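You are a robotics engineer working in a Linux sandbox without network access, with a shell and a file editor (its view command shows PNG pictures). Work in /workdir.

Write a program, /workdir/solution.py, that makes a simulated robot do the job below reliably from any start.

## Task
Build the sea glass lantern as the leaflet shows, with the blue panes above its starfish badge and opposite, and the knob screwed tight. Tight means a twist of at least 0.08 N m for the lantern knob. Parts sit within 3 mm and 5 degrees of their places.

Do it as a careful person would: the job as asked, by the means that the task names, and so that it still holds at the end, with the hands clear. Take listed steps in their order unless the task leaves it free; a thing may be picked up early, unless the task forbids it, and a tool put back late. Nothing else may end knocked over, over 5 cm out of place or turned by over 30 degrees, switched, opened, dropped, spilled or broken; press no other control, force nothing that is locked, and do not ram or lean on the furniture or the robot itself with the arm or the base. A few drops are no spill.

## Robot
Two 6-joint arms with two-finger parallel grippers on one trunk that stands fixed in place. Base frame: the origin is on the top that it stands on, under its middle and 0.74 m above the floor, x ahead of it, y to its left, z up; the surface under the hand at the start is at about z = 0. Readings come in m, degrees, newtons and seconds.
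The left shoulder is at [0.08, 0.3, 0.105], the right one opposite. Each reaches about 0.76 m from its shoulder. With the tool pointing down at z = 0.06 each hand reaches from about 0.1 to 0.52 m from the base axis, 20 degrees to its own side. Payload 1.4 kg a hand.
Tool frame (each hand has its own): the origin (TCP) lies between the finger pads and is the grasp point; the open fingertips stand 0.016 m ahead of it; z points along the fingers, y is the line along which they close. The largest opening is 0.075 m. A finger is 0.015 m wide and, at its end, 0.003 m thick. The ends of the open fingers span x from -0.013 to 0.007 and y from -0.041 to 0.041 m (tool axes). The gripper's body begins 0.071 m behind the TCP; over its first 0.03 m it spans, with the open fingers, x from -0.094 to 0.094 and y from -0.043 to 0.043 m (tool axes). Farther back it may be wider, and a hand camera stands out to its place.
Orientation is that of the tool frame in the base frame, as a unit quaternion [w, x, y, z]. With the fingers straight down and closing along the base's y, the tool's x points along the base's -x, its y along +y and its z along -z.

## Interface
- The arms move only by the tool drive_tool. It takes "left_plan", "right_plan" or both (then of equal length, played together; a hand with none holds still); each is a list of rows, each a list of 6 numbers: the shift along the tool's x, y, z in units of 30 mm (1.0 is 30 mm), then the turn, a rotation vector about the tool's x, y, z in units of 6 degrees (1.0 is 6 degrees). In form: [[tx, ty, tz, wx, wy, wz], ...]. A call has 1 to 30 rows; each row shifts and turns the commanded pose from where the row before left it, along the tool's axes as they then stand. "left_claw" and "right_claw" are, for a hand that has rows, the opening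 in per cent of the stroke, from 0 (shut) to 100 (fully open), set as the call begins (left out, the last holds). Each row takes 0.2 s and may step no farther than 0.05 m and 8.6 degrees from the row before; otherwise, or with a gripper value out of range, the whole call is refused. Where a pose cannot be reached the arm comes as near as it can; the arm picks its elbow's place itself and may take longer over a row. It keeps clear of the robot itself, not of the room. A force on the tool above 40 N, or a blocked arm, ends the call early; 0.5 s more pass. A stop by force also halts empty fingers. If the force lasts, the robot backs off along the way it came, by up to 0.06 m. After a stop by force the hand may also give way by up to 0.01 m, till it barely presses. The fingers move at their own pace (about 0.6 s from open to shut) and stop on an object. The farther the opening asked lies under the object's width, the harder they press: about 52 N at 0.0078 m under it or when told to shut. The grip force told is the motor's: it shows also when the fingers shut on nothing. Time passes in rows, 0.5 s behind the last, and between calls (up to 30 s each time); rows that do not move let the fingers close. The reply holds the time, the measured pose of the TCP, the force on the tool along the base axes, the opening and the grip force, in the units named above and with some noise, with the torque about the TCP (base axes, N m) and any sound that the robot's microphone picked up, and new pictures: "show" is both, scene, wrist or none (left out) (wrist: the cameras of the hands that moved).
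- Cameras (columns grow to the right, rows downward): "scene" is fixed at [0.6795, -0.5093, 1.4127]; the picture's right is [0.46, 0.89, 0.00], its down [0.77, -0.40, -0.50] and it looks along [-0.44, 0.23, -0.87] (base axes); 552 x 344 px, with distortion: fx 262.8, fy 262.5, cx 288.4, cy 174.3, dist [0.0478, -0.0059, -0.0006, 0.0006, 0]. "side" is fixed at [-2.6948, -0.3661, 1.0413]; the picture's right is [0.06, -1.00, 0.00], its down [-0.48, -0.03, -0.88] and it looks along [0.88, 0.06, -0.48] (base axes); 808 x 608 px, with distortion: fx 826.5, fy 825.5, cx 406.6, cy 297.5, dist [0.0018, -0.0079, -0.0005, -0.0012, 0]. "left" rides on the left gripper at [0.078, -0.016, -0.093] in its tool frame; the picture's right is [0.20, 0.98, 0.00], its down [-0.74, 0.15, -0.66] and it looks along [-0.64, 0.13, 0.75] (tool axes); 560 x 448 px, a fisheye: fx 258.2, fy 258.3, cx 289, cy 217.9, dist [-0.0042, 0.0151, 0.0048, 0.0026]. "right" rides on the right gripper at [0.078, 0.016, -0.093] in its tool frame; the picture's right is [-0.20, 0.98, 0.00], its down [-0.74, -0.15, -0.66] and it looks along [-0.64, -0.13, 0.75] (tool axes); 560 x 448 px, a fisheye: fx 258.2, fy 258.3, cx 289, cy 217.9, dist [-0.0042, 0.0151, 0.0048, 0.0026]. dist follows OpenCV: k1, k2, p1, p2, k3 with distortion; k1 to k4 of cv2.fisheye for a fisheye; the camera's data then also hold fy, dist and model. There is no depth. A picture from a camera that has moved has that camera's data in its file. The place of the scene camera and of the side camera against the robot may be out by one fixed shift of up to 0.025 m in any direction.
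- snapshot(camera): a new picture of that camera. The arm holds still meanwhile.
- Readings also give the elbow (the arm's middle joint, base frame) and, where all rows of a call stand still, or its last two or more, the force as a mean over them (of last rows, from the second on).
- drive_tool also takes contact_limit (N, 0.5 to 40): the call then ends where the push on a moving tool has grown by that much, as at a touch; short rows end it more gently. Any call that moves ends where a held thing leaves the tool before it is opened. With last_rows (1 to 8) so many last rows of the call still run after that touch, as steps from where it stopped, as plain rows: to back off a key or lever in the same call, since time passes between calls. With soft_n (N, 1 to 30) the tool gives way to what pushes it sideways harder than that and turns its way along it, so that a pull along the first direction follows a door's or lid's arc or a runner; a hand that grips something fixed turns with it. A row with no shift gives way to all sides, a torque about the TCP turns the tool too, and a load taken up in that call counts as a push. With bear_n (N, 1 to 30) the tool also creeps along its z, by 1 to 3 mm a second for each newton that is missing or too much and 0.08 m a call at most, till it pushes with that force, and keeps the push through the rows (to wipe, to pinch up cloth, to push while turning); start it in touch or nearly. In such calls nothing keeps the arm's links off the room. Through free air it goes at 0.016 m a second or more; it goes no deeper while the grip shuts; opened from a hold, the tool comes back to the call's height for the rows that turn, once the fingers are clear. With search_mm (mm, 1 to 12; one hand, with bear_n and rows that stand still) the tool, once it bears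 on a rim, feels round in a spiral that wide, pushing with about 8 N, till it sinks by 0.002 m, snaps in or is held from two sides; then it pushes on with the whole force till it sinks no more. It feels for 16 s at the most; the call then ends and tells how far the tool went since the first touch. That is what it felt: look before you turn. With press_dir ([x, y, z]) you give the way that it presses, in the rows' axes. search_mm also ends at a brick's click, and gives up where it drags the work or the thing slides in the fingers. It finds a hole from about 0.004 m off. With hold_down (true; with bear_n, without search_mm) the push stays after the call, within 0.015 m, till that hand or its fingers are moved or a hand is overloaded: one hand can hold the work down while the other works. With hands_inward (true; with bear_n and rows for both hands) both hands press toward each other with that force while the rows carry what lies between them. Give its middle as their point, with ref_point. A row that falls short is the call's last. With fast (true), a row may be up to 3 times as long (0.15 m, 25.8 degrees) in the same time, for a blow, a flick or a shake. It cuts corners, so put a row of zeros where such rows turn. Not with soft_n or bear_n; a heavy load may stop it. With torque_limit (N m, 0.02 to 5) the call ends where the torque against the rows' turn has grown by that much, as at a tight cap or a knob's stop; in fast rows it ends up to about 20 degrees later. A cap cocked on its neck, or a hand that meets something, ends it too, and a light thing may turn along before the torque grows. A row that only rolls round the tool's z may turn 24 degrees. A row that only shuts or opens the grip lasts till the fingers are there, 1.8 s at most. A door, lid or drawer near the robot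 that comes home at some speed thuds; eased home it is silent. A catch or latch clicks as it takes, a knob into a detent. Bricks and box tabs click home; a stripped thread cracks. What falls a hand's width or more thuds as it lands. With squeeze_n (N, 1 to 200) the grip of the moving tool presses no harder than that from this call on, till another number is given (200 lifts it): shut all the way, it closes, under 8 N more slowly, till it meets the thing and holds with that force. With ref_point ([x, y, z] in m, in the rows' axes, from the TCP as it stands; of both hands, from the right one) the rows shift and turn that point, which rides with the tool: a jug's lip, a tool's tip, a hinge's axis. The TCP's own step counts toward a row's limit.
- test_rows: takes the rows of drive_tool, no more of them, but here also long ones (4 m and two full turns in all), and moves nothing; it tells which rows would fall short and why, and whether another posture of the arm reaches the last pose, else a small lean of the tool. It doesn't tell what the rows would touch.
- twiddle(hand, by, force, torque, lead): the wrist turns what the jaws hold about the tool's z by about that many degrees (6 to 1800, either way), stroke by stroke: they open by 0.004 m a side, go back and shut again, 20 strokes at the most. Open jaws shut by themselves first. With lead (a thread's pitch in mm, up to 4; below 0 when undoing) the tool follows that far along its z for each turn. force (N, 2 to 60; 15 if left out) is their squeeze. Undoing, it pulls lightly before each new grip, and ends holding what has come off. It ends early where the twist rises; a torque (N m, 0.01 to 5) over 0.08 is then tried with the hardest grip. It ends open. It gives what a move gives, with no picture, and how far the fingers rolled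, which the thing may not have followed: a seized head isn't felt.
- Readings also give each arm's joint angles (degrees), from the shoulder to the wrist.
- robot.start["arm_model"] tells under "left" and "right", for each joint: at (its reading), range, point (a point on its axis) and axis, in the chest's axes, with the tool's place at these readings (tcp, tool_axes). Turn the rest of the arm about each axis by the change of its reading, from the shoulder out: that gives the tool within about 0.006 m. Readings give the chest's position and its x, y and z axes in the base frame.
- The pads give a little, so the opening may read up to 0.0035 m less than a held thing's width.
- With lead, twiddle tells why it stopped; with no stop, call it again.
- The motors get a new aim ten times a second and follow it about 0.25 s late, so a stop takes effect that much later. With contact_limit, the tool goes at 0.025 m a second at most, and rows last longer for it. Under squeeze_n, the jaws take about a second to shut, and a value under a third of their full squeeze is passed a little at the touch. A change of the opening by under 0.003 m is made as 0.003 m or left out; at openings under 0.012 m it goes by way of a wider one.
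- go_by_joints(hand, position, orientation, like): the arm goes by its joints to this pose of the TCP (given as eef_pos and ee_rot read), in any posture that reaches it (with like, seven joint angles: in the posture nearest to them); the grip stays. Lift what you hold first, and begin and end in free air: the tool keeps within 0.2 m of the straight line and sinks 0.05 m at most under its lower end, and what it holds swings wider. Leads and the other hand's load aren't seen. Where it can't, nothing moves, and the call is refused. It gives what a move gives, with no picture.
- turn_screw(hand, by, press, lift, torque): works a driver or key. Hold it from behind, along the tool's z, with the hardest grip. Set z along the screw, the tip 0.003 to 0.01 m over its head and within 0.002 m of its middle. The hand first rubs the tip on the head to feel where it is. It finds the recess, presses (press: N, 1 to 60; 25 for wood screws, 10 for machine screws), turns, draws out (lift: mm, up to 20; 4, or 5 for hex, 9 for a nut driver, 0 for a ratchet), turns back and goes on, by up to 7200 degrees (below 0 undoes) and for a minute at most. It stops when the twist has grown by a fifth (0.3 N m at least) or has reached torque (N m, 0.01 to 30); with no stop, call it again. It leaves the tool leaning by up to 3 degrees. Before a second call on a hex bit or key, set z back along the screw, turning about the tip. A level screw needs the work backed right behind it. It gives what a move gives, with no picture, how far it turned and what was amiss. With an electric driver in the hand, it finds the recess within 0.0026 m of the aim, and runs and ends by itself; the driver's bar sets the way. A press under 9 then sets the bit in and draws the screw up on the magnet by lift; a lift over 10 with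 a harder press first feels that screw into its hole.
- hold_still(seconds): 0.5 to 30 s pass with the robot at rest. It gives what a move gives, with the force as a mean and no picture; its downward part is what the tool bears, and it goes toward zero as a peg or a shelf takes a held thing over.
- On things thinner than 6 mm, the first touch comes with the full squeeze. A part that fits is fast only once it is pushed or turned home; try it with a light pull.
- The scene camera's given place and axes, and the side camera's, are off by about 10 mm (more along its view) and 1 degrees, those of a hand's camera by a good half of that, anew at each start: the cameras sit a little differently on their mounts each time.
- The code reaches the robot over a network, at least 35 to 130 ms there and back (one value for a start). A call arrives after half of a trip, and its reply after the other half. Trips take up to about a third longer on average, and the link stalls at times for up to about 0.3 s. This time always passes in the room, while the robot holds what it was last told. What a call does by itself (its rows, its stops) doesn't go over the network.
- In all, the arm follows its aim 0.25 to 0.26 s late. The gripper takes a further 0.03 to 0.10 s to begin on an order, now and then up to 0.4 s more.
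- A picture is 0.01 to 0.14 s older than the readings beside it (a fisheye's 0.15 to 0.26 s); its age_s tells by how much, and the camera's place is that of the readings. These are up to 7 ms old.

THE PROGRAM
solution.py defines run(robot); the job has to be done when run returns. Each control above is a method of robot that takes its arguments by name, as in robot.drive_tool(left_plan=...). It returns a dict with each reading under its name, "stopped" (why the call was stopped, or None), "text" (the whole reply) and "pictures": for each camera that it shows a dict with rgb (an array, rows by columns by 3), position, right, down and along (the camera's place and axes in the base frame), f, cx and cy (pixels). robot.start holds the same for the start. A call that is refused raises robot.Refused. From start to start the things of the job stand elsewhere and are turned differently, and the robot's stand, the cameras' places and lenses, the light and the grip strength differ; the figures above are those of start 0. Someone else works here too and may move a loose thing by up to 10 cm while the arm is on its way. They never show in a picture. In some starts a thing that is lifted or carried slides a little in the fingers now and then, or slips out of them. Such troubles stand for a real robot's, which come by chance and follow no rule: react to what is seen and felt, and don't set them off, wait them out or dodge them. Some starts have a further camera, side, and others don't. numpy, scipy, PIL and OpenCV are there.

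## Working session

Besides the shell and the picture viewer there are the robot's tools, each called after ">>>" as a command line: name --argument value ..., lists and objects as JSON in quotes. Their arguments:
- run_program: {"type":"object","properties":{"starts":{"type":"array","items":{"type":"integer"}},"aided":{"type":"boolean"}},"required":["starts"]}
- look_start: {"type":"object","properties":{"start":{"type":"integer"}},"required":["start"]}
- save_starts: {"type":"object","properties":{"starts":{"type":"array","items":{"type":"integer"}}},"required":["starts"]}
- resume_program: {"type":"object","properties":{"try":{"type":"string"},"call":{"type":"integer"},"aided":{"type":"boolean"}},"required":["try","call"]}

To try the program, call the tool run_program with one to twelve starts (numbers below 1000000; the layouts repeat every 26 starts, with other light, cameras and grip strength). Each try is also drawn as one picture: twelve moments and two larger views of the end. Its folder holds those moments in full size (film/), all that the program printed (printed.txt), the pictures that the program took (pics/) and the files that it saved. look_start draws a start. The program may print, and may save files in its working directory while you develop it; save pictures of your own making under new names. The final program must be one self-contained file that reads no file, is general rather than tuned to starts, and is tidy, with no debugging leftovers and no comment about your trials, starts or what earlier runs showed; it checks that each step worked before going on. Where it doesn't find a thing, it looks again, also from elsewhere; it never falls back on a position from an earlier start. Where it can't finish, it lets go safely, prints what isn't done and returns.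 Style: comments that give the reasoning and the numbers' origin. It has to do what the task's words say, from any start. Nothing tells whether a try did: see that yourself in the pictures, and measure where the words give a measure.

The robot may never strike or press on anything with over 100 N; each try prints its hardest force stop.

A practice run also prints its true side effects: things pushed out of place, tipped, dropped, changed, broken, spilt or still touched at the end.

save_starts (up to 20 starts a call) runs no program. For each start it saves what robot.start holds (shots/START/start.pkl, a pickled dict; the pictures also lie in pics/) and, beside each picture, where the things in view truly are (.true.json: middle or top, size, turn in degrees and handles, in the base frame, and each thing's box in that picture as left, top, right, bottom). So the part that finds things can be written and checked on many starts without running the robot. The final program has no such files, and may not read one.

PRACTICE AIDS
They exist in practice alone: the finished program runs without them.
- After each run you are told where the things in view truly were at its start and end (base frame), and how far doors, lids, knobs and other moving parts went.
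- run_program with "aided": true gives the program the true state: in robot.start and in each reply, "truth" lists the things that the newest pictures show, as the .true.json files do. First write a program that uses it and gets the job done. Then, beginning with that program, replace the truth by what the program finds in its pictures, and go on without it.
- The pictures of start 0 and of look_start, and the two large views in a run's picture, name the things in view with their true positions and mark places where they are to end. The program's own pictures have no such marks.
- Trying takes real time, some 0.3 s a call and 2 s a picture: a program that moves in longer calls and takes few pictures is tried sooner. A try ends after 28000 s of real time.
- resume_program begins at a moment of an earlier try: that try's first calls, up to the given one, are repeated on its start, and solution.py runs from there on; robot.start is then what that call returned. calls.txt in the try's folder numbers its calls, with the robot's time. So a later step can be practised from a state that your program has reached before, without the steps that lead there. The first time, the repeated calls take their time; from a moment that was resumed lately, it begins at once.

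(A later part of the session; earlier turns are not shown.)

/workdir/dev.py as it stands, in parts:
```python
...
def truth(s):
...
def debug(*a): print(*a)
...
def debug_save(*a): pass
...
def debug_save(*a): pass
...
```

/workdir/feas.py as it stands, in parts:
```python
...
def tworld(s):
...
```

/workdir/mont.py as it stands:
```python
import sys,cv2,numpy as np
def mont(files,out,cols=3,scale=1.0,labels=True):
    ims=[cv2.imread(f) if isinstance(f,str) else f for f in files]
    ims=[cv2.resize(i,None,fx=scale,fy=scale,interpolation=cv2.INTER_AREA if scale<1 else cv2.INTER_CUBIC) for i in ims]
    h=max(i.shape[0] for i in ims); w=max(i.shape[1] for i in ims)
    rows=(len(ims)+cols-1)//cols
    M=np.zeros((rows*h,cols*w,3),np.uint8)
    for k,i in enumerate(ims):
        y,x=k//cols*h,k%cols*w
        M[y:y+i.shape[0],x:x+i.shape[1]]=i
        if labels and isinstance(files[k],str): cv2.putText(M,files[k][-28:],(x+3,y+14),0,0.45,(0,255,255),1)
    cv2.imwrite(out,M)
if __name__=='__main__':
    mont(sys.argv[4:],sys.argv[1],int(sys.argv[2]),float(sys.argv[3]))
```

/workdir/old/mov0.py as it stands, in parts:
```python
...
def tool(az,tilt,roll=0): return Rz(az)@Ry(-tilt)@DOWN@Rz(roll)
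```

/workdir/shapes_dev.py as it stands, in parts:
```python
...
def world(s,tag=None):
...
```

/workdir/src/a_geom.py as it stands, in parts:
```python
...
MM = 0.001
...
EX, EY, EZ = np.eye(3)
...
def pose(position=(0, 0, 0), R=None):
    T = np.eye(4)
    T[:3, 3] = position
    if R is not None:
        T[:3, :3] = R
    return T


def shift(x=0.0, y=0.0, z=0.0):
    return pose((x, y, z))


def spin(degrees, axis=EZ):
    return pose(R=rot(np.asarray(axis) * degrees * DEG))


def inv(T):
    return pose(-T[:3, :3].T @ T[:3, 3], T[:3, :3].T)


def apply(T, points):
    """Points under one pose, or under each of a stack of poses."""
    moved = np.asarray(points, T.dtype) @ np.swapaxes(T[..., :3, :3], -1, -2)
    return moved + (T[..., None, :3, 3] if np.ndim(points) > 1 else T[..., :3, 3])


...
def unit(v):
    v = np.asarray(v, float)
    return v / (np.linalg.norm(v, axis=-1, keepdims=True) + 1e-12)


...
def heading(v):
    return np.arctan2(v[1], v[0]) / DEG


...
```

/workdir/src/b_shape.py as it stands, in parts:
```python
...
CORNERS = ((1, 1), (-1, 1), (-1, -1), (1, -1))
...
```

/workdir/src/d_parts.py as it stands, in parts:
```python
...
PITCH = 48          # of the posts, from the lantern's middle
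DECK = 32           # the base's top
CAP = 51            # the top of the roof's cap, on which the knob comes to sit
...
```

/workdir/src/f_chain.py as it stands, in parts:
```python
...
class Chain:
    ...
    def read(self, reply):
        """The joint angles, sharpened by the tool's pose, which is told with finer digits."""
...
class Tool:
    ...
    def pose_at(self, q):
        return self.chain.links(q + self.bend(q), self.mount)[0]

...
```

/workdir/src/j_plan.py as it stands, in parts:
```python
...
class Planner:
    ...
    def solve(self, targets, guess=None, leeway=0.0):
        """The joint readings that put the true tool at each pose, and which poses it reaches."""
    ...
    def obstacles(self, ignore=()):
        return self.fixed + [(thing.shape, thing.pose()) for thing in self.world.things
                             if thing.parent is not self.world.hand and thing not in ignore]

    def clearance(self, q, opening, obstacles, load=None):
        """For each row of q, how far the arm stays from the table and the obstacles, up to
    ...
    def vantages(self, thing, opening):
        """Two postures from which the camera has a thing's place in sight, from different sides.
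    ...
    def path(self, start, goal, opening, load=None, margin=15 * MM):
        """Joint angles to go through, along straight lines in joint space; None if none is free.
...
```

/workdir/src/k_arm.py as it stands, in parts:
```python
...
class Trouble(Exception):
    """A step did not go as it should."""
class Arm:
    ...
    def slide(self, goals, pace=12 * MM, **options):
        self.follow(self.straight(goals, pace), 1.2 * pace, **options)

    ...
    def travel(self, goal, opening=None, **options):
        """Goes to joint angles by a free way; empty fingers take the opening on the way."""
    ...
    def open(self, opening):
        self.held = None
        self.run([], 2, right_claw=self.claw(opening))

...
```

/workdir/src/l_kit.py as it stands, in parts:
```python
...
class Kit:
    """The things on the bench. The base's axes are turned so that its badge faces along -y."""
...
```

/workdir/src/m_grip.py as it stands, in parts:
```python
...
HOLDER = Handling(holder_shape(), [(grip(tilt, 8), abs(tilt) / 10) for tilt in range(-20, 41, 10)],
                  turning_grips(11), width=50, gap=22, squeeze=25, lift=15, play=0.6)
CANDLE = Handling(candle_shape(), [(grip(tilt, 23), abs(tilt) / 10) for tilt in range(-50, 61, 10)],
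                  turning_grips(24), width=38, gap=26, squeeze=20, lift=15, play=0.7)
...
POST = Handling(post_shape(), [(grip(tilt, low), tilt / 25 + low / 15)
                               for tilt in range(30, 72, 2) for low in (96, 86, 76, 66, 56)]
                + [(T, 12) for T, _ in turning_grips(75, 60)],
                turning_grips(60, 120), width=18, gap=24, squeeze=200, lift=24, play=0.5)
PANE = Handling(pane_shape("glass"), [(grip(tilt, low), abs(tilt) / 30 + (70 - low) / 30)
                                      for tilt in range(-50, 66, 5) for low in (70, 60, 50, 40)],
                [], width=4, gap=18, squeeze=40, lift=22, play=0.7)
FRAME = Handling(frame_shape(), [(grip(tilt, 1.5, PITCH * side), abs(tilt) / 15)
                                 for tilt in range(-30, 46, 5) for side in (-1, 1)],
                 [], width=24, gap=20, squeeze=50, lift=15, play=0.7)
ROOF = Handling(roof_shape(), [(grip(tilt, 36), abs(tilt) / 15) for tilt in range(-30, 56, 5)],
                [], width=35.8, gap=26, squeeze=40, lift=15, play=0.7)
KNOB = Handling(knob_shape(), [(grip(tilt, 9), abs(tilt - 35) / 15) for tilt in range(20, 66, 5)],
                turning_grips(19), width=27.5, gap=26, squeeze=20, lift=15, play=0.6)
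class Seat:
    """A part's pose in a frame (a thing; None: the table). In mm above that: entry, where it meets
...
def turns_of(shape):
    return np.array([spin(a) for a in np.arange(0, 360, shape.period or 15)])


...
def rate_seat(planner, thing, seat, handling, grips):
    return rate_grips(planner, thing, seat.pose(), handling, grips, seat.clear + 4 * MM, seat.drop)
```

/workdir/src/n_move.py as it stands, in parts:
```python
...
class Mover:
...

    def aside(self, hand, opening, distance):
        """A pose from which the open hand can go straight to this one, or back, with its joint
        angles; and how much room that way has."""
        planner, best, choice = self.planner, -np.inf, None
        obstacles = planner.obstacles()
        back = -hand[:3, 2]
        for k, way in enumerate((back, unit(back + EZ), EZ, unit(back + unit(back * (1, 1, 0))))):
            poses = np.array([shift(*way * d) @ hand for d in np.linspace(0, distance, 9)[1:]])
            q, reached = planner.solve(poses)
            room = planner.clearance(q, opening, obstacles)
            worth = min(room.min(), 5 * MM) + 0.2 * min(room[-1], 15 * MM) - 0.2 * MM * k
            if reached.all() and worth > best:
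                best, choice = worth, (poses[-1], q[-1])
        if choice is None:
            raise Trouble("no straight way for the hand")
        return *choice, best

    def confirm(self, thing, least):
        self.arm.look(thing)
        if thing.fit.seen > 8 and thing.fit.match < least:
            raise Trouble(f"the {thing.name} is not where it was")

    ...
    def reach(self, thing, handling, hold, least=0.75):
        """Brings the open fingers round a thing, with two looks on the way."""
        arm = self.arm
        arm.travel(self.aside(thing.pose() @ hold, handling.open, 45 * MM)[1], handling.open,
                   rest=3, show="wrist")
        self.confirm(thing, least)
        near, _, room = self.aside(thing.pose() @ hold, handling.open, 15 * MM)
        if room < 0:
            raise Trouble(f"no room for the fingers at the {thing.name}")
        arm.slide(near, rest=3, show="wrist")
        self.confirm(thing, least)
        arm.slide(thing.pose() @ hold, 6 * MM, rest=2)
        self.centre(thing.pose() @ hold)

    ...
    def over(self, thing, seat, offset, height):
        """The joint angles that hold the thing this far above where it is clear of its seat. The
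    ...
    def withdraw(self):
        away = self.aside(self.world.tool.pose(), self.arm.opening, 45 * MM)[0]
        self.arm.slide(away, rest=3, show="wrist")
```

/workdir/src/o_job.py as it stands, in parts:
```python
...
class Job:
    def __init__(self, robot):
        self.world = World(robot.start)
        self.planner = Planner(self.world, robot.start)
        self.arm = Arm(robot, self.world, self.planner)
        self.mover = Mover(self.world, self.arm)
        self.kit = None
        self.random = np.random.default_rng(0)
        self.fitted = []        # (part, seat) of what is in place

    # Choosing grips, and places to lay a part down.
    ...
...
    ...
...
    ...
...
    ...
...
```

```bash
            rests = [rest for rest in rests
                     if all(np.linalg.norm(rest.miss(other)) > 25 * MM for other in others)]
        if handling is not PANE:
            shape = thing.shape
            poses = [shape.resting(yaw, tilt) for tilt in shape.tilts[handling is POST:2]
                     for yaw in range(0, 360 if tilt else max(shape.period, 1), 30)]
            rests += [Seat(None, shift(*spot) @ T) for spot in self.free_spots(thing) for T in poses]
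        return rests

    def choose(self, thing, handling, seat, whim):
        """The grip to take, and where to go with it: to the seat, or to a rest from which there
        is a grip for the seat. `whim` mixes the costs up, so that a failure is not repeated."""
        planner, grips = self.planner, handling.grips
        if not thing.shape.period:      # a round part's y axis is taken level
            thing.turn(spin(heading(thing.pose()[2, :2])))
        start = rate_grips(planner, thing, thing.pose(), handling, grips, handling.lift)[0]
        end = np.where(handling.final, rate_seat(planner, thing, seat, handling, grips)[0].min(0), np.inf)
        costs = handling.costs + whim * self.random.random(len(grips))
        stops, goals = [start.min(0), end], [None, seat]
        if (stops[0] + end + costs).min() > DETOUR:
            goals += self.rests(thing, handling)
            stops += [rate_seat(planner, thing, rest, handling, grips)[0].min(0) for rest in goals[2:]]
        legs = np.array(stops)[:, None] + stops + costs
        length, after = dijkstra(legs.min(2) + DETOUR, indices=1, return_predecessors=True)
        if not np.isfinite(length[0]):
            raise Trouble(f"the hand finds no way to take the {thing.name} to its place")
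        k = legs[0, after[0]].argmin()
        debug("choose", thing.name, "cost %.1f" % (length[0] - DETOUR), "tilt %.0f" % (angle_between(grips[k][:3, 2], -EZ) * np.sign(grips[k][0, 2])), "height %.0f" % (grips[k][2, 3] / MM), "goal", after[0], goals[after[0]].pose()[:3, 2:].T)
        thing.turn(turns_of(thing.shape)[start[:, k].argmin()])
        return grips[k], goals[after[0]]

    def park(self, thing, handling):
        """Lays the held part down where that is easiest."""
        hold = self.mover.hold(thing)[None]
        rests = self.rests(thing, handling)
        costs = [rate_seat(self.planner, thing, rest, handling, hold)[0].min() for rest in rests]
        for k in np.argsort(costs)[:3]:
            with suppress(Trouble):
                self.mover.put(thing, handling, rests[k])
            if not self.arm.held:
                return
        raise Trouble(f"no place to lay the {thing.name} down")

    # Fitting one part.

    def seated(self, thing, seat):
        """Whether the last picture shows the part in its seat, well within the limits."""
        return thing in self.world.things and thing.fit.seen > 8 and thing.fit.match > 0.7 \
            and np.linalg.norm(seat.miss(thing)) < 2.8 * MM and seat.skew(thing) < 4

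    def recover(self, thing, handling, seat):
        """Frees the hand, and looks for where things are now."""
        arm, kit = self.arm, self.kit
        if arm.held:
            self.park(thing, handling)
        else:
            arm.open(max(handling.open, arm.opening))
            with suppress(Trouble):
                self.mover.withdraw()
        if thing.parent in kit.racks.values():
            kit.refind(thing.parent)
        kit.refind(thing, [seat.pose()])
        kit.refind(kit.base)

    def fit(self, thing, handling, seat, goes_in=None):
        debug("=====", thing.name)
        troubles = []
        if thing.shape.radius < SMALL:
            self.kit.refind(thing)      # how a small part lies shows only from near by
        while len(troubles) < 6:
            try:
                hold, goal = self.choose(thing, handling, seat, 3 * len(troubles))
                self.mover.pick(thing, handling, hold, 0.6 if troubles else 0.75)
                self.mover.put(thing, handling, goal, goes_in if goal is seat else None)
                if goal is not seat:
                    troubles.append("it does not stay as it is laid down")
                    self.kit.refind(thing)
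                    continue
                if not self.seated(thing, seat):
                    self.kit.inspect(thing)
                if not self.seated(thing, seat):
                    raise Trouble("it does not sit in its place")
            except Trouble as trouble:
                debug("TROUBLE", trouble)
                troubles.append(trouble)
                self.recover(thing, handling, seat)
            if self.seated(thing, seat):
                thing.hand_over(seat.frame)
                self.fitted.append((thing, seat))
                debug_save(self, str(len(self.fitted)))
                return
        raise Trouble(f"{thing.name}: {troubles[-1]}")

    # The knob.

    def knob_height(self):
        """Looks, and tells how far the knob is over the roof's cap."""
        knob, roof = self.kit.knob, self.kit.roof
        roof.loosen(slack(roof, (1, 1, 0.3), (0.3, 0.3, 1)))        # its play in the frame
        self.arm.look(roof)
        return (inv(roof.pose()) @ knob.pose())[2, 3] - CAP * MM

    def catches(self, knob, seat, offset, _):
        """Sets the knob on the stud. If the thread has caught, a light pull lifts the roof too."""
        mover, roof = self.mover, self.kit.roof
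        mover.nudge_to(knob, seat, np.r_[offset, -0.5 * MM])
        debug("landed", self.knob_height() / MM)
        resting, before = roof.local, seat.pose(z=-0.5 * MM)
        mover.nudge_to(knob, seat, np.r_[offset, 6 * MM])
        roof.loosen(slack(roof, (0.5, 0.5, 3), 1.5))
        height = self.knob_height()
        debug("pulled", height / MM, "roof", (roof.local[2, 3] - resting[2, 3]) / MM)
        roof.put(self.kit.base, resting, slack(roof, 0.5, 0.3))
        if height > 10 * MM:
            return False
        self.arm.nudge(knob.pose()[:3, 3], (before - knob.pose())[:3, 3])
        return True

    def sweep(self):
        """The grip and the headings of the widest stroke that the arm has round the knob."""
        knob, planner, best = self.kit.knob, self.planner, []
        headings = np.arange(180, -180, -5)
        for hold in (grip(tilt, 9) for tilt in (30, 35, 40, 45)):
            hands = np.array([shift(*knob.pose()[:3, 3]) @ spin(a) @ hold for a in headings])
            q, reached = planner.solve(hands, leeway=-1)
            reached &= planner.clearance(q, 45 * MM, planner.obstacles([knob])) > 2 * MM
            ends = np.flatnonzero(np.diff(np.r_[0, reached, 0])).reshape(-1, 2)
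            for first, last in ends:
                if last - first > len(best) + 2:
                    best, choice = headings[first:last], hold
        if len(best) < 7:
            raise Trouble("the arm has no room to turn the knob")
        debug("sweep", best[0], best[-1], angle_between(choice[:3, 2], -EZ))
        return choice, best

    def tighten(self):
        """The hand cannot stand upright over the lantern, so it swings round the knob, leaning,
        stroke by stroke. The thread has 6 turns of 1 mm. Once the knob is tight the pads slip on
        it, at 0.007 N m for each newton of squeeze, which spares the thread."""
        arm, mover, kit, knob = self.arm, self.mover, self.kit, self.kit.knob
        hold, headings = self.sweep()

        def hands():
            axis = apply(kit.roof.pose(), knob.local[2, 3] * EZ)
            return np.array([shift(*axis) @ spin(a) @ hold for a in headings])

        knob.turn(spin(headings[0] - heading(knob.pose()[:3, 0])))
        mover.reach(knob, KNOB, hold)
        free, tight, turned = [], 0, 0
        while tight < 2:
            if turned > 10 * 360:
                raise Trouble("the knob does not come tight")
            mover.clasp(knob, KNOB, 30 if turned < 7.5 * 360 else 45)
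            route = self.planner.solve(hands(), leeway=2)[0]
            # A push of 1.5 N keeps the roof down.
            arm.follow([q + arm.strain(q, -1.5 * EZ) for q in route], rest=2, touching=True)
            turned += headings[0] - headings[-1]
            # The reading holds the joints' friction too, which the free strokes have shown.
            torque = arm.reply["right_torque"][2]
            arm.follow(route[-2::-1], rest=2, touching=True, wait=2, right_claw=arm.claw(42 * MM))
            arm.anchor()
            knob.loosen(slack(knob, 0.5, 0.5))
            height = self.knob_height()
            debug("stroke", turned, "torque", torque, "height %.1f" % (height / MM), "match %.2f" % knob.fit.match)
            if free and height < 3.2 * MM and torque - np.median(free) > TWIST:
                tight += 1
            else:
                free, tight = free + [torque], 0
            if tight < 2:
                mover.centre(hands()[0])
        mover.withdraw()

    # The whole.

    def steps(self):
        """Each part with its handling and its seat. Far ones go in before near ones, which would
        be in the arm's way. Heights in mm: as measured on the built lantern."""
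        kit, base, foot = self.kit, self.kit.base, self.world.chain.points[0]

        def distance(T):
            return np.linalg.norm((T[:3, 3] - foot)[:2])

        def waiting(parts):
            return sorted((part for part in parts if part not in dict(self.fitted)),
                          key=lambda part: distance(part.pose()))

        yield kit.holder, HOLDER, Seat(base, shift(z=DECK * MM), entry=6)
        yield kit.candle, CANDLE, Seat(base, shift(*kit.holder.local[:2, 3], (DECK + 3) * MM), entry=19)
        sockets = [Seat(base, shift(x * PITCH * MM, y * PITCH * MM, 14.6 * MM), entry=17.4)
                   for x, y in CORNERS]
        for seat in sorted(sockets, key=lambda seat: -distance(seat.pose())):
            yield waiting(kit.posts)[-1], POST, seat
        # A pane has to pass between the posts' pins before it meets their grooves.
        for colour, turns in (("blue", (180, 0)), ("green", (90, 270))):
            slots = [Seat(base, spin(turn) @ shift(0, -PITCH * MM, DECK * MM), entry=95, clear=105, drop=50)
                     for turn in turns]
            for seat in sorted(slots, key=lambda seat: -distance(seat.pose())):
                yield waiting(pane for pane in kit.panes if colour in pane.name)[0], PANE, seat
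        yield kit.frame, FRAME, Seat(base, shift(z=127 * MM), entry=10)
        yield kit.roof, ROOF, Seat(base, shift(z=129 * MM), entry=8)
        yield kit.knob, KNOB, Seat(kit.roof, shift(z=(CAP + 7.5) * MM), entry=2.5), self.catches

    def build(self):
        self.kit = self.kit or Kit(self.world, self.arm)
        for k, step in enumerate(self.steps()):
            if k >= len(self.fitted):
                self.fit(*step)
        self.tighten()


def run(robot):
    job = Job(robot)
    try:
        job.build()
    except Trouble as trouble:
        print("not done:", trouble)
        debug("GAVE UP", trouble)
E
rm src/n_job.py
cat >> src/z_debug.py <<'E'


def debug_miss(tag, thing, seat):
    T, H = thing.belief.relation(seat.frame, thing)
    R = rotvec(T[:3, :3] @ seat.local[:3, :3].T) / DEG
    debug("ST", tag, (seat.miss(thing) / MM).round(1), R.round(1), "sd", (np.sqrt(np.diag(H @ thing.belief.cov @ H.T)) / MM)[:3].round(1))


def debug_wide(thing, fit, wide, scale):
    print(_count[1] + 1, thing.name.split()[-1], "held" if thing.parent is not None and thing.parent.name == "hand" else "free", scale, "seen %.0f match %.2f %.2f score %.1f %.1f" % (fit.seen, fit.match, wide.match, fit.score, wide.score),
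          (to_twist(inv(fit.pose) @ wide.pose) / np.repeat([MM, DEG], 3)).round(1), "TAKEN" * bool(wide.match > max(0.7, fit.match) and wide.score > 1.05 * fit.score + 4), file=open("wide.txt", "a"))
E
cat >> dev.py <<'E'
def debug_miss(*a): pass
def debug_wide(*a): pass
E
python build.py; cat t4.py; sed -n 1,40p feas.py
```

```text
2429 lines
from feas import *
import dev
class K: pass
for s in (1,4):
    w,pl=tworld(s)
    j=Job.__new__(Job);j.world=w;j.planner=pl;j.kit=k=K()
    by=lambda n:[t for t in w.things if t.name.endswith(n)]
    k.base=by('base')[0];k.holder=by('holder')[0];k.candle=by('candle')[0];k.frame=by('frame')[0];k.roof=by('roof')[0];k.knob=by('knob')[0];k.posts=by('post');k.panes=by('pane')
    q0=[w.tool.q]
    def mount(thing,handling,seats,floor=(0.,)):
        t0=time.time()
        try:
            turn,hold,seat,let_go,used=j.choose(thing,handling,seats,floor)
            thing.turn(turn);t1=time.time()
            qa=j.aside(thing.pose()@hold,handling.open,.045)[1]
            r=pl.path(q0[0],qa,handling.open,None,.02);t2=time.time()
            qb=pl.solve((shift(z=handling.lift)@thing.pose()@hold)[None])[0][0]
            qc=pl.solve((k.base.pose()@shift(z=handling.entry+.01)@seat@hold)[None])[0][0]
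            thing.parent=w.hand;r2=pl.path(qb,qc,handling.width,(thing.shape,inv(hold)),.02);t3=time.time()
            thing.parent=k.base;thing.local=seat
            q0[0]=j.aside(shift(z=let_go)@thing.pose()@hold,handling.open,.045)[1]
            print('   paths',r and len(r),r2 and len(r2),'t %.1f %.1f %.1f'%(t1-t0,t2-t1,t3-t2),qb.round(),qc.round())
        except Trouble as e: print('  ',e);thing.parent=k.base;thing.local=seats[0]
    j.mount=mount;j.build()
from dev import *
SHP={'lantern base':base_shape(),'lantern post board':board_shape(POST_RACKS),'lantern pane board':board_shape(PANE_RACKS),'lantern post':post_shape(),'blue mosaic pane':pane_shape('blue'),'green mosaic pane':pane_shape('green'),'lantern top frame':frame_shape(),'lantern roof':roof_shape(),'brass candle holder':holder_shape(),'battery candle':candle_shape(),'lantern knob':knob_shape()}
def tworld(s):
    st=start(s);w=World(st)
    seen=[]
    for t in truth(s):
        if t['name'] not in SHP or any(n==t['name'] and np.linalg.norm(np.subtract(c,t['centre']))<.01 for n,c in seen): continue
        seen.append((t['name'],t['centre']))
        sh=SHP[t['name']];T=sh.resting(t['yaw'],t['tilt']);T=shift(*t['centre'][:2],0 if not sh.loose else t['centre'][2]-apply(T,sh.middle)[2])@T
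        w.add(t['name'],sh,None,T,spread(1,1))
    w.add('leaflet',leaflet_shape(),None,shift(0.5,-0.09-0.07*(s%26 in(4,22)),0)@spin(-45),spread(1,1))
    return w,Planner(w,st)
def grip_az(az,tilt,point,side=0): return shift(*point)@spin(az)@spin(side,EX)@spin(180-tilt,EY)
if __name__=='__main__':
  for s in (1,4):
    w,pl=tworld(s)
    base=[t for t in w.things if t.name=='lantern base'][0];B=base.pose()
    print('layout',s,'left',reading_pose(start(s),'left')[:3,3])
    tilts=np.arange(-60,75,7.5)
    print(' '*28+''.join('%5.0f'%t for t in tilts))
    def row(n,Ts,ign,op=0.02):
        q,ok=pl.solve(np.array(Ts));c=pl.clearance(q,op,pl.obstacles(ign))
        print('%-28s'%n+''.join(('%3.0f%s '%(min(x,99),'x' if y<0.002 else ' ')) if o else '  .  ' for o,x,y in zip(ok,pl.spare(q),c)))
    for t in w.things:
        if 'pane' in t.name and 'board' not in t.name:
            for az in (0,180):
                row('pane %.2f %.2f az%d'%(*t.pose()[:2,3],az-45),[t.pose()@grip_az(az,x,(0,0,0.084)) for x in tilts],[t])
    for k in range(4):
        for az in (0,180):
          for up in (0.1,):
            T=B@spin(90*k)@shift(0,-0.048,0.032+up)
            row('slot%d az%d up%.1f'%(k,wrap(heading(T[:3,0])+az),up),[T@grip_az(az,x,(0,0,0.084)) for x in tilts],[])
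    for t in w.things:
        if t.name=='lantern post':
            for az in (0,90):
                row('post %.2f %.2f az%d'%(*t.pose()[:2,3],az-45),[shift(z=0.0)@t.pose()@grip_az(az,x,(0,0,0.1)) for x in tilts],[t],0.036)
    for az in (-45,-15,15,45,75): row('knob az%d'%az,[grip_az(az,x,(*B[:2,3],0.205)) for x in tilts],[])
```

```bash
cd /workdir; python - <<'E'
s=open('src/o_job.py').read()
a=s.index('    def steps(self):')
s=s[:a]+'''    def steps(self):
        """Each part with its handling and its seat. Far ones go in before near ones, which would
        be in the arm's way. The heights are those measured on the built lantern."""
        kit, base, foot = self.kit, self.kit.base, self.world.chain.points[0]

        def outward(items):
            return sorted(items, key=lambda item: np.linalg.norm((item.pose()[:3, 3] - foot)[:2]))

        steps = [(kit.holder, HOLDER, Seat(base, shift(z=DECK * MM), entry=6)),
                 (kit.candle, CANDLE, Seat(kit.holder, shift(z=3 * MM), entry=19))]
        sockets = [Seat(base, shift(x * PITCH * MM, y * PITCH * MM, 14.6 * MM), entry=17.4)
                   for x, y in CORNERS]
        steps += [(post, POST, seat) for post, seat in zip(outward(kit.posts), outward(sockets))][::-1]
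        # A pane has to pass between the posts' pins before it meets their grooves.
        for colour, turns in (("blue", (0, 180)), ("green", (90, 270))):
            slots = [Seat(base, spin(turn) @ shift(0, -PITCH * MM, DECK * MM), entry=95, clear=105, drop=50)
                     for turn in turns]
            panes = [pane for pane in kit.panes if colour in pane.name]
            steps += [(pane, PANE, seat) for pane, seat in zip(outward(panes), outward(slots)[::-1])]
        return steps + [(kit.frame, FRAME, Seat(base, shift(z=127 * MM), entry=10)),
                        (kit.roof, ROOF, Seat(base, shift(z=129 * MM), entry=8)),
                        (kit.knob, KNOB, Seat(kit.roof, shift(z=(CAP + 7.5) * MM), entry=2.5))]

    def build(self):
        if not self.kit:
            self.kit = Kit(self.world, self.arm)
            self.todo = self.steps()
        while self.todo:
            self.fit(*self.todo[0])
            self.todo.pop(0)
            debug_save(self, str(13 - len(self.todo)))
        self.tighten()


def run(robot):
    job = Job(robot)
    try:
        job.build()
    except Trouble as trouble:
        print("not done:", trouble)
        debug("GAVE UP", trouble)
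'''
s=s.replace('''        self.fitted = []        # (part, seat) of what is in place
''','''        self.todo = []
''').replace('''                self.fitted.append((thing, seat))
                debug_save(self, str(len(self.fitted)))
''','').replace('def fit(self, thing, handling, seat, goes_in=None):','def fit(self, thing, handling, seat):').replace('goes_in if goal is seat else None','self.catches if goal.frame is self.kit.roof else None')
open('src/o_job.py','w').write(s)
E
cat > t5.py <<'E'
"""offline: plans the whole job on true layouts"""
from feas import *
class K: pass
def setup(s):
    w,pl=tworld(s)
    j=Job.__new__(Job);j.world=w;j.planner=pl;j.kit=k=K();j.random=np.random.default_rng(0)
    j.arm=K();j.arm.planner=pl;j.mover=Mover(w,j.arm)
    by=lambda n:[t for t in w.things if t.name.endswith(n)]
    k.base=by('base')[0];k.holder=by('holder')[0];k.candle=by('candle')[0];k.frame=by('frame')[0];k.roof=by('roof')[0];k.knob=by('knob')[0];k.posts=by('post');k.panes=by('pane')
    k.racks={'post':by('post board')[0],'pane':by('pane board')[0]}
    w.floors=[(k.base,(.068,.068),.032)]+[(b,(.13,.12),.008) for b in k.racks.values()]
    return j
def do(j,thing,h,seat,q0):
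    w,pl=j.world,j.planner
    for leg in range(4):
        t0=time.time()
        nv=len(pl.vantages(thing,.04))
        hold,goal=j.choose(thing,h,seat,0);t1=time.time()
        _,qa,ra=j.mover.aside(thing.pose()@hold,h.open,.045);rb=j.mover.aside(thing.pose()@hold,h.open,.015)[2]
        r=pl.path(q0,qa,h.open,None,.01)
        qb=pl.solve((shift(z=h.lift)@thing.pose()@hold)[None])[0][0]
        thing.parent=w.hand;thing.local=inv(hold)
        cost,let=rate_seat(pl,thing,goal,h,hold[None]);goal.local=goal.local@turns_of(thing.shape)[cost.argmin()]
        qc=j.mover.over(thing,goal,(0,0),.02);up=(pl.tool.pose_at(qc)@inv(hold))[2,3]-goal.pose()[2,3]-goal.clear
        r2=pl.path(qb,qc,h.width,(thing.shape,inv(hold)),.01)
        thing.parent=goal.frame;thing.local=goal.local
        _,q0,rc=j.mover.aside(shift(z=let[cost.argmin(),0])@thing.pose()@hold,h.open,.045)
        print('      vant %d,%d paths'%(nv,len(pl.vantages(thing,.04))),r and len(r),r2 and len(r2),'room %.1f %.1f %.1f up %.0f letgo %.0f t %.1f %.1f'%(ra/MM,rb/MM,rc/MM,up/MM,let[cost.argmin(),0]/MM,t1-t0,time.time()-t1),'!!!'*(not r or not r2 or rb<0))
        if goal is seat: return q0
if __name__=='__main__':
  for s in map(int,sys.argv[2:]):
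    print('== layout',s)
    j=setup(s);q0=j.world.tool.q
    for thing,h,seat in j.steps():
        try:
            if sys.argv[1]=='all' or any(n in thing.name for n in sys.argv[1].split(',')): q0=do(j,thing,h,seat,q0)
        except Trouble as e: print('  !!!',e)
        thing.parent=seat.frame;thing.local=seat.local
    j.sweep()
E
python t5.py all 1 4 2>&1 | cut -c1-170
```

```text
== layout 1
choose brass candle holder cost 1.9 tilt -10 height 26 goal 1 [[ 0.     0.     1.   ]
 [ 0.398 -0.175  0.032]]
Traceback (most recent call last):
  File "/workdir/t5.py", line 36, in <module>
    if sys.argv[1]=='all' or any(n in thing.name for n in sys.argv[1].split(',')): q0=do(j,thing,h,seat,q0)
                                                                                      ~~^^^^^^^^^^^^^^^^^^^
  File "/workdir/t5.py", line 28, in do
    print('      vant %d,%d paths'%(nv,len(pl.vantages(thing,.04))),r and len(r),r2 and len(r2),'room %.1f %.1f %.1f up %.0f letgo %.0f t %.1f %.1f'%(ra/MM,rb/MM,rc/MM,up
                                                                                                                                                                          
TypeError: can't multiply sequence by non-int of type 'numpy.bool'
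```

```bash
cd /workdir; sed -i "s/'!!!'\*(not r or not r2 or rb<0)/'!!!'*bool(not r or not r2 or rb<0)/" t5.py; sed -i 's/goals\[after\[0\]\].pose()\[:3, 2:\].T)/goals[after[0]].pose()[:3, 2:].T.ravel().round(2))/' src/o_job.py; python t5.py all 1 4 2>&1 | paste - - | cut -c1-200
```

```text
== layout 1	choose brass candle holder cost 1.9 tilt -10 height 26 goal 1 [ 0.    0.    1.    0.4  -0.18  0.03]
      vant 2,2 paths 1 2 room 8.0 7.1 8.0 up 20 letgo 0 t 0.7 0.4 	choose battery candle cost 0.5 tilt 0 height 39 goal 1 [ 0.    0.    1.    0.4  -0.18  0.04]
      vant 2,2 paths 1 2 room 8.0 7.5 8.0 up 20 letgo 0 t 0.9 0.3 	choose lantern post cost 7.8 tilt 62 height 80 goal 1 [ 0.    0.    1.    0.47 -0.18  0.01]
      vant 2,2 paths 3 2 room 7.5 7.2 8.0 up 20 letgo 0 t 0.4 0.4 	choose lantern post cost 8.4 tilt 52 height 101 goal 1 [ 0.    0.    1.    0.4  -0.11  0.01]
      vant 2,2 paths 2 2 room 8.0 7.3 8.0 up 20 letgo 0 t 0.4 0.4 	choose lantern post cost 5.6 tilt 40 height 73 goal 1 [ 0.    0.    1.    0.4  -0.24  0.01]
      vant 2,2 paths 2 1 room 7.4 7.3 7.4 up 20 letgo 0 t 0.4 0.2 	choose lantern post cost 5.2 tilt 32 height 73 goal 1 [ 0.    0.    1.    0.33 -0.18  0.01]
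      vant 2,2 paths 2 2 room 7.3 7.3 7.3 up 20 letgo 0 t 0.5 0.5 	choose blue mosaic pane cost 10.6 tilt 50 height 56 goal 1 [ 0.    0.    1.    0.43 -0.14  0.03]
      vant 2,2 paths None 2 room 6.7 6.7 7.8 up 20 letgo 30 t 0.4 2.1 !!!	choose blue mosaic pane cost 4.5 tilt 45 height 76 goal 1 [ 0.    0.    1.    0.36 -0.21  0.03]
      vant 2,2 paths 2 2 room 7.1 6.7 6.8 up 20 letgo 0 t 0.4 0.4 	choose green mosaic pane cost 1.3 tilt 30 height 87 goal 1 [ 0.    0.    1.    0.43 -0.21  0.03]
      vant 2,2 paths 2 2 room 8.0 6.7 8.0 up 20 letgo 0 t 0.3 0.5 	choose green mosaic pane cost 1.1 tilt 25 height 87 goal 1 [ 0.    0.    1.    0.36 -0.14  0.03]
      vant 2,2 paths 2 1 room 8.0 6.7 8.0 up 20 letgo 0 t 0.3 0.2 	choose lantern top frame cost 1.9 tilt -15 height 20 goal 1 [ 0.    0.    1.    0.4  -0.18  0.13]
      vant 2,2 paths 2 2 room 8.0 6.9 8.0 up 20 letgo 0 t 0.3 1.0 	choose lantern roof cost 1.9 tilt 25 height 53 goal 1 [ 0.    0.    1.    0.4  -0.18  0.13]
      vant 2,2 paths 2 2 room 8.0 7.5 8.0 up 20 letgo 0 t 0.1 0.6 	choose lantern knob cost 0.0 tilt 35 height 26 goal 1 [ 0.    0.    1.    0.4  -0.18  0.19]
      vant 2,2 paths 2 2 room 7.8 7.5 8.0 up 20 letgo 0 t 0.5 0.4 	sweep 85 -45 40.000000000136595
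== layout 4	  !!! the hand finds no way to take the brass candle holder to its place
choose battery candle cost 0.4 tilt 0 height 39 goal 1 [ 0.    0.    1.    0.4  -0.24  0.04]	      vant 2,2 paths 1 2 room 8.0 7.5 8.0 up 20 letgo 0 t 0.9 0.3 
choose lantern post cost 7.1 tilt 60 height 80 goal 1 [ 0.    0.    1.    0.47 -0.24  0.01]	      vant 2,2 paths 2 2 room 7.5 7.3 8.0 up 20 letgo 0 t 0.4 0.3 
choose lantern post cost 8.3 tilt 52 height 101 goal 1 [ 0.    0.    1.    0.4  -0.18  0.01]	      vant 2,2 paths 1 2 room 8.0 7.3 8.0 up 20 letgo 0 t 0.4 0.4 
choose lantern post cost 5.7 tilt 42 height 73 goal 1 [ 0.    0.    1.    0.4  -0.31  0.01]	      vant 2,2 paths 2 2 room 7.4 7.3 7.3 up 20 letgo 0 t 0.4 0.3 
choose lantern post cost 5.4 tilt 36 height 73 goal 1 [ 0.    0.    1.    0.33 -0.24  0.01]	      vant 2,2 paths 2 2 room 7.4 7.3 7.4 up 20 letgo 0 t 0.4 0.5 
choose blue mosaic pane cost 2.4 tilt 50 height 86 goal 1 [ 0.    0.    1.    0.43 -0.21  0.03]	      vant 2,2 paths 3 2 room 7.8 6.7 7.8 up 20 letgo 0 t 0.4 0.5 
choose blue mosaic pane cost 1.8 tilt 40 height 87 goal 1 [ 0.    0.    1.    0.36 -0.28  0.03]	      vant 2,2 paths 2 2 room 7.8 6.7 7.8 up 20 letgo 0 t 0.4 0.5 
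choose green mosaic pane cost 1.5 tilt 35 height 87 goal 1 [ 0.    0.    1.    0.43 -0.28  0.03]	      vant 2,2 paths 2 2 room 7.8 6.7 7.8 up 20 letgo 0 t 0.3 0.5 
choose green mosaic pane cost 1.3 tilt 30 height 87 goal 1 [ 0.    0.    1.    0.36 -0.21  0.03]	      vant 2,2 paths 2 1 room 8.0 6.7 8.0 up 20 letgo 0 t 0.4 0.2 
choose lantern top frame cost 2.9 tilt 10 height 18 goal 1 [ 0.    0.    1.    0.4  -0.24  0.13]	      vant 2,2 paths 2 2 room 8.0 5.5 8.0 up 20 letgo 0 t 0.2 0.5 
choose lantern roof cost 1.9 tilt 25 height 53 goal 1 [ 0.    0.    1.    0.4  -0.24  0.13]	      vant 2,2 paths 2 2 room 8.0 7.5 8.0 up 20 letgo 0 t 0.1 0.7 
choose lantern knob cost 0.1 tilt 35 height 26 goal 1 [ 0.    0.    1.    0.4  -0.24  0.19]	      vant 2,2 paths 2 2 room 7.8 7.5 8.0 up 20 letgo 0 t 0.5 0.4 
sweep 75 -55 40.000000000136595	
```

```bash
cd /workdir; cat > t6.py <<'E'
from t5 import *
for s in (4,18,22):
    print(s,[(t['centre'],t['yaw'],t.get('tilt')) for t in truth(s) if 'holder' in t['name'] or 'candle' in t['name'] or 'pane board' in t['name']])
j=setup(1);w,pl=j.world,j.planner
st=j.steps()
for thing,h,seat in st[:6]: thing.parent=seat.frame;thing.local=seat.local
thing,h,seat=st[6]
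hold,goal=j.choose(thing,h,seat,0)
T,qa,ra=j.mover.aside(thing.pose()@hold,h.open,.045)
print(thing.pose()[:3,3],T,qa)
for o in pl.obstacles(): print(o[1][:3,3],pl.clearance(qa[None],h.open,[o]))
E
python t6.py; cat t.py | head -30
```

```text
4 [([0.082, -0.084, 0.017], -134.0, 15), ([0.247, -0.208, 0.037], 53.0, 0), ([0.246, -0.065, 0.011], -45.0, 0)]
18 [([0.175, -0.097, 0.019], 68.0, 21), ([0.26, -0.115, 0.037], -45.0, 0), ([0.246, 0.006, 0.011], -45.0, 0)]
22 [([0.209, -0.134, 0.019], -45.0, 0), ([0.095, -0.108, 0.033], -92.0, 18), ([0.246, -0.065, 0.011], -45.0, 0)]
choose blue mosaic pane cost 10.6 tilt 50 height 56 goal 1 [ 0.    0.    1.    0.43 -0.14  0.03]
[0.177 0.041 0.008] [[ 0.462 -0.695 -0.551  0.205]
 [-0.447 -0.719  0.532  0.014]
 [-0.766  0.    -0.643  0.093]
 [ 0.     0.     0.     1.   ]] [ 48.554  12.446 104.053  60.46   40.073 -86.031]
[0. 0. 0.] [0.03]
[0.308 0.296 0.134] [0.03]
[ 0.33  -0.175  0.015] [0.03]
[ 0.398 -0.243  0.015] [0.03]
[ 0.398 -0.107  0.015] [0.03]
[ 0.466 -0.175  0.015] [0.03]
[0.255 0.122 0.008] [0.03]
[0.138 0.001 0.008] [0.025]
[0.216 0.081 0.008] [0.024]
[0.177 0.041 0.008] [0.008]
[ 0.398 -0.175  0.032] [0.03]
[ 0.398 -0.175  0.035] [0.03]
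[0.322 0.002 0.008] [0.03]
[ 0.576 -0.265  0.009] [0.03]
[ 0.5   -0.325  0.009] [0.03]
[ 0.398 -0.175  0.   ] [0.03]
[ 0.578 -0.327  0.   ] [0.03]
[0.249 0.01  0.   ] [0.03]
[ 0.5  -0.09  0.  ] [0.03]
from dev import *
import dev,sys
NM={'lantern base':'base','lantern post board':'pb','lantern pane board':'nb','lantern top frame':'frame','lantern roof':'roof','brass candle holder':'holder','battery candle':'candle','lantern knob':'knob'}
def boot(s,verbose=False):
    dev.debug=print if verbose else (lambda *a:None)
    w=World(start(s));V=[v for v in load(f'runs/007_start{s}') if v['hand']=='right']
    tr={NM[t['name']]:t for t in truth(s) if t['name'] in NM}
    shots=[]
    for v in V:
        w.note(v['l']);shots.append(w.shot({'pictures':{'right':v['meta']}}))
    line='%d:'%s
    def rep(n,t):
        if t is None: return ' %s MISSING'%n
        if n not in tr: return ' %s'%n
        B=w.things[0].pose();B=B@spin(-90*round((heading(B[:3,0])+45)/90))@inv(pose((*tr['base']['centre'][:2],0))@spin(-45));c=apply(inv(B)@t.pose(),t.shape.middle);e=(c-tr[n]['centre'])*1e3
        return ' %s %.0f,%.0f'%(n,np.hypot(*e[:2]),angle_between(t.pose()[:3,2],EZ)-tr[n]['tilt'])
    t0=time.time()
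    sh=base_shape();f=w.seek(sh,shots[1:2]);base=w.add('base',sh,None,np.eye(4),spread(1,1))
    w.place(base,(f[0],sorted(shots,key=lambda x:abs(x.q-shots[1].q).sum())))
    w.floors.append((base,(.068,.068),.032))
    pts=np.array([(x,y,32) for x in(-55,-35,0,35,55) for y in(-36,36)])*MM
    wh=np.median(w.samples(lambda v:v.picture.rgb,base.pose(),pts,EZ,shots),0);w.white=wh/wh[1]
    line+=rep('base',base)
    bl=[]
    for k in range(4):
        v=w.samples(lambda v:v.colours[...,list(COLOURS).index('blue')],base.pose()@spin(90*k),np.array([(68,y,z) for y in(-15,-11,11,15) for z in(19,23,27)])*MM,EX,shots)
        bl.append(v.sum()/(len(v)+5))
    line+=' badge %.2f'%max(bl)
    def small(L):
      line=''
```

```bash
cd /workdir; python - <<'E'
s=open('src/n_move.py').read()
a=s.index('    def aside(');b=s.index('    def confirm(')
s=s[:a]+'''    def aside(self, hand, opening):
        """The roomiest straight way for the open hand, from this pose out into free air: poses
        7.5 mm apart, the last one's joint angles, and the least room on the way."""
        planner, best, choice = self.planner, -np.inf, None
        obstacles = planner.obstacles()
        back, distances = -hand[:3, 2], 7.5 * MM * np.arange(1, 15)
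        for k, way in enumerate((back, unit(back + EZ), EZ, unit(back + unit(back * (1, 1, 0))))):
            poses = np.array([shift(*way * distance) @ hand for distance in distances])
            q, reached = planner.solve(poses)
            room = np.where(reached, planner.clearance(q, opening, obstacles), -np.inf)
            least = np.minimum.accumulate(room)
            worth = np.minimum(least, 5 * MM) + 0.3 * np.minimum(room, 20 * MM) \\
                - 0.02 * np.abs(distances - 45 * MM) - 0.2 * MM * k
            end = 3 + worth[3:].argmax()
            if worth[end] > best:
                best, choice = worth[end], (poses[:end + 1], q[end], least[end])
        if choice is None:
            raise Trouble("no straight way for the hand")
        return choice

'''+s[b:]
s=s.replace('''        arm.travel(self.aside(thing.pose() @ hold, handling.open, 45 * MM)[1], handling.open,
                   rest=3, show="wrist")
        self.confirm(thing, least)
        near, _, room = self.aside(thing.pose() @ hold, handling.open, 15 * MM)
''','''        arm.travel(self.aside(thing.pose() @ hold, handling.open)[1], handling.open, rest=3, show="wrist")
        self.confirm(thing, least)
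        way, _, room = self.aside(thing.pose() @ hold, handling.open)
''').replace('arm.slide(near, rest=3','arm.slide(way[2], rest=3')
s=s.replace('''        away = self.aside(self.world.tool.pose(), self.arm.opening, 45 * MM)[0]
        self.arm.slide(away, rest=3, show="wrist")''','''        self.arm.slide(self.aside(self.world.tool.pose(), self.arm.opening)[0][-1], rest=3, show="wrist")''')
open('src/n_move.py','w').write(s)
s=open('t5.py').read()
s=s.replace("_,qa,ra=j.mover.aside(thing.pose()@hold,h.open,.045);rb=j.mover.aside(thing.pose()@hold,h.open,.015)[2]","wa,qa,rb=j.mover.aside(thing.pose()@hold,h.open);ra=len(wa)*.0075").replace("@hold,h.open,.045)","@hold,h.open)")
open('t5.py','w').write(s)
E
cat > t6.py <<'E'
from t5 import *
j=setup(4);w,pl=j.world,j.planner
thing,h=j.kit.holder,HOLDER
thing.turn(spin(heading(thing.pose()[2, :2])))
print(thing.pose(), apply(thing.pose(),thing.shape.corners)[:,2].min())
hands=(thing.pose()@turns_of(thing.shape)[:,None]@h.grips[h.final]).reshape(-1,4,4)
q,ok=pl.solve(hands);print(ok.reshape(24,-1).sum(1))
print((np.where(ok,pl.clearance(q,h.open,pl.obstacles([thing])),-.099)*1000).reshape(24,-1).round().T)
print((np.where(ok,pl.clearance(q,h.open,pl.fixed),-.099)*1000).reshape(24,-1).round().T)
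print((np.where(ok,pl.clearance(q,h.open,[]),-.099)*1000).reshape(24,-1).round().T)
E
python t6.py; ls runs/007_start4/pics; python mont.py v/a.png 2 1.0 runs/007_start4/pics/*right.png | head
```

```text
[[ 0.695  0.695 -0.186  0.084]
 [-0.671  0.719  0.18  -0.086]
 [ 0.259  0.     0.966  0.006]
 [ 0.     0.     0.     1.   ]] -9.566021674276698e-05
[1 3 5 6 7 7 7 7 7 7 7 7 7 7 7 7 6 4 1 0 0 0 0 0]
[[-19. -24. -23. -15.  -8.  -8.  -9. -14. -17. -34. -46. -56. -63. -47. -45. -30. -16. -13.  -6. -99. -99. -99. -99. -99.]
 [-99. -42. -31. -14. -10.  -8. -11.  -9. -20. -32. -47. -60. -58. -60. -50. -40. -30. -20. -99. -99. -99. -99. -99. -99.]
 [-99. -51. -34. -20.  -6. -10.  -9. -10. -22. -32. -44. -55. -62. -72. -75. -63. -53. -42. -99. -99. -99. -99. -99. -99.]
 [-99. -99. -35. -18. -19. -21. -24. -27. -30. -35. -44. -42. -45. -47. -47. -47. -45. -42. -99. -99. -99. -99. -99. -99.]
 [-99. -99. -52. -51. -48. -45. -40. -35. -30. -31. -32. -21. -16. -26. -32. -28. -23. -99. -99. -99. -99. -99. -99. -99.]
 [-99. -99. -99. -61. -51. -42. -31. -21. -20. -21. -17. -11.  -4. -13. -18. -24. -30. -99. -99. -99. -99. -99. -99. -99.]
 [-99. -99. -99. -99. -26. -16. -11. -12. -14.  -8.  -5.  -9.  -5.  -4. -14. -12. -99. -99. -99. -99. -99. -99. -99. -99.]]
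[[-19. -24. -23. -15.  -4.   3.  -9. -14. -17. -34. -46. -56. -63. -47. -45. -30. -16. -13.  -6. -99. -99. -99. -99. -99.]
 [-99. -42. -31. -14. -10.  -5. -11.  -9. -20. -32. -47. -60. -58. -60. -50. -40. -30. -20. -99. -99. -99. -99. -99. -99.]
 [-99. -51. -34. -20.  -2. -10.  -9. -10. -22. -32. -44. -55. -62. -72. -75. -63. -53. -42. -99. -99. -99. -99. -99. -99.]
 [-99. -99. -35. -18. -19. -21. -24. -27. -30. -35. -44. -42. -45. -47. -47. -47. -45. -42. -99. -99. -99. -99. -99. -99.]
 [-99. -99. -52. -51. -48. -45. -40. -35. -30. -31. -32. -21. -16. -26. -32. -28. -23. -99. -99. -99. -99. -99. -99. -99.]
 [-99. -99. -99. -61. -51. -42. -31. -21. -20. -21. -17. -11.   1. -13. -18. -24. -17. -99. -99. -99. -99. -99. -99. -99.]
 [-99. -99. -99. -99. -26. -16. -11. -12. -14.  -8.  -5.   2.  12.   0.  -5. -12. -99. -99. -99. -99. -99. -99. -99. -99.]]
[[ 17.  15.  13.  11.   9.   9.   8.   9.   9.   8.   7.   7.  10.   7.   7.   8.   9.   9.   8. -99. -99. -99. -99. -99.]
 [-99.  13.  11.   9.   8.   7.   7.   7.   8.   9.  11.  13.  15.  13.  11.   9.   8.   7. -99. -99. -99. -99. -99. -99.]
 [-99.  10.   8.   6.   5.   4.   4.   5.   6.   7.   9.  11.  13.  11.   9.   7.   6.   5. -99. -99. -99. -99. -99. -99.]
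 [-99. -99.   8.   6.   5.   4.   4.   5.   6.   8.  10.  12.  15.  12.  10.   8.   6.   5. -99. -99. -99. -99. -99. -99.]
 [-99. -99.   9.   7.   5.   5.   4.   5.   6.   8.  10.  13.  15.  13.  10.   8.   6. -99. -99. -99. -99. -99. -99. -99.]
 [-99. -99. -99.   7.   6.   5.   4.   5.   6.   8.  10.  12.  15.  12.  10.   8.   6. -99. -99. -99. -99. -99. -99. -99.]
 [-99. -99. -99. -99.   1.   5.   4.   5.   6.   7.   9.  12.  14.  12.   9.   7. -99. -99. -99. -99. -99. -99. -99. -99.]]
000_left.json
000_left.png
000_right.json
000_right.png
000_scene.json
000_scene.png
000_side.json
000_side.png
005_right.json
005_right.png
006_right.json
006_right.png
007_right.json
007_right.png
009_right.json
009_right.png
010_right.json
010_right.png
012_right.json
012_right.png
```

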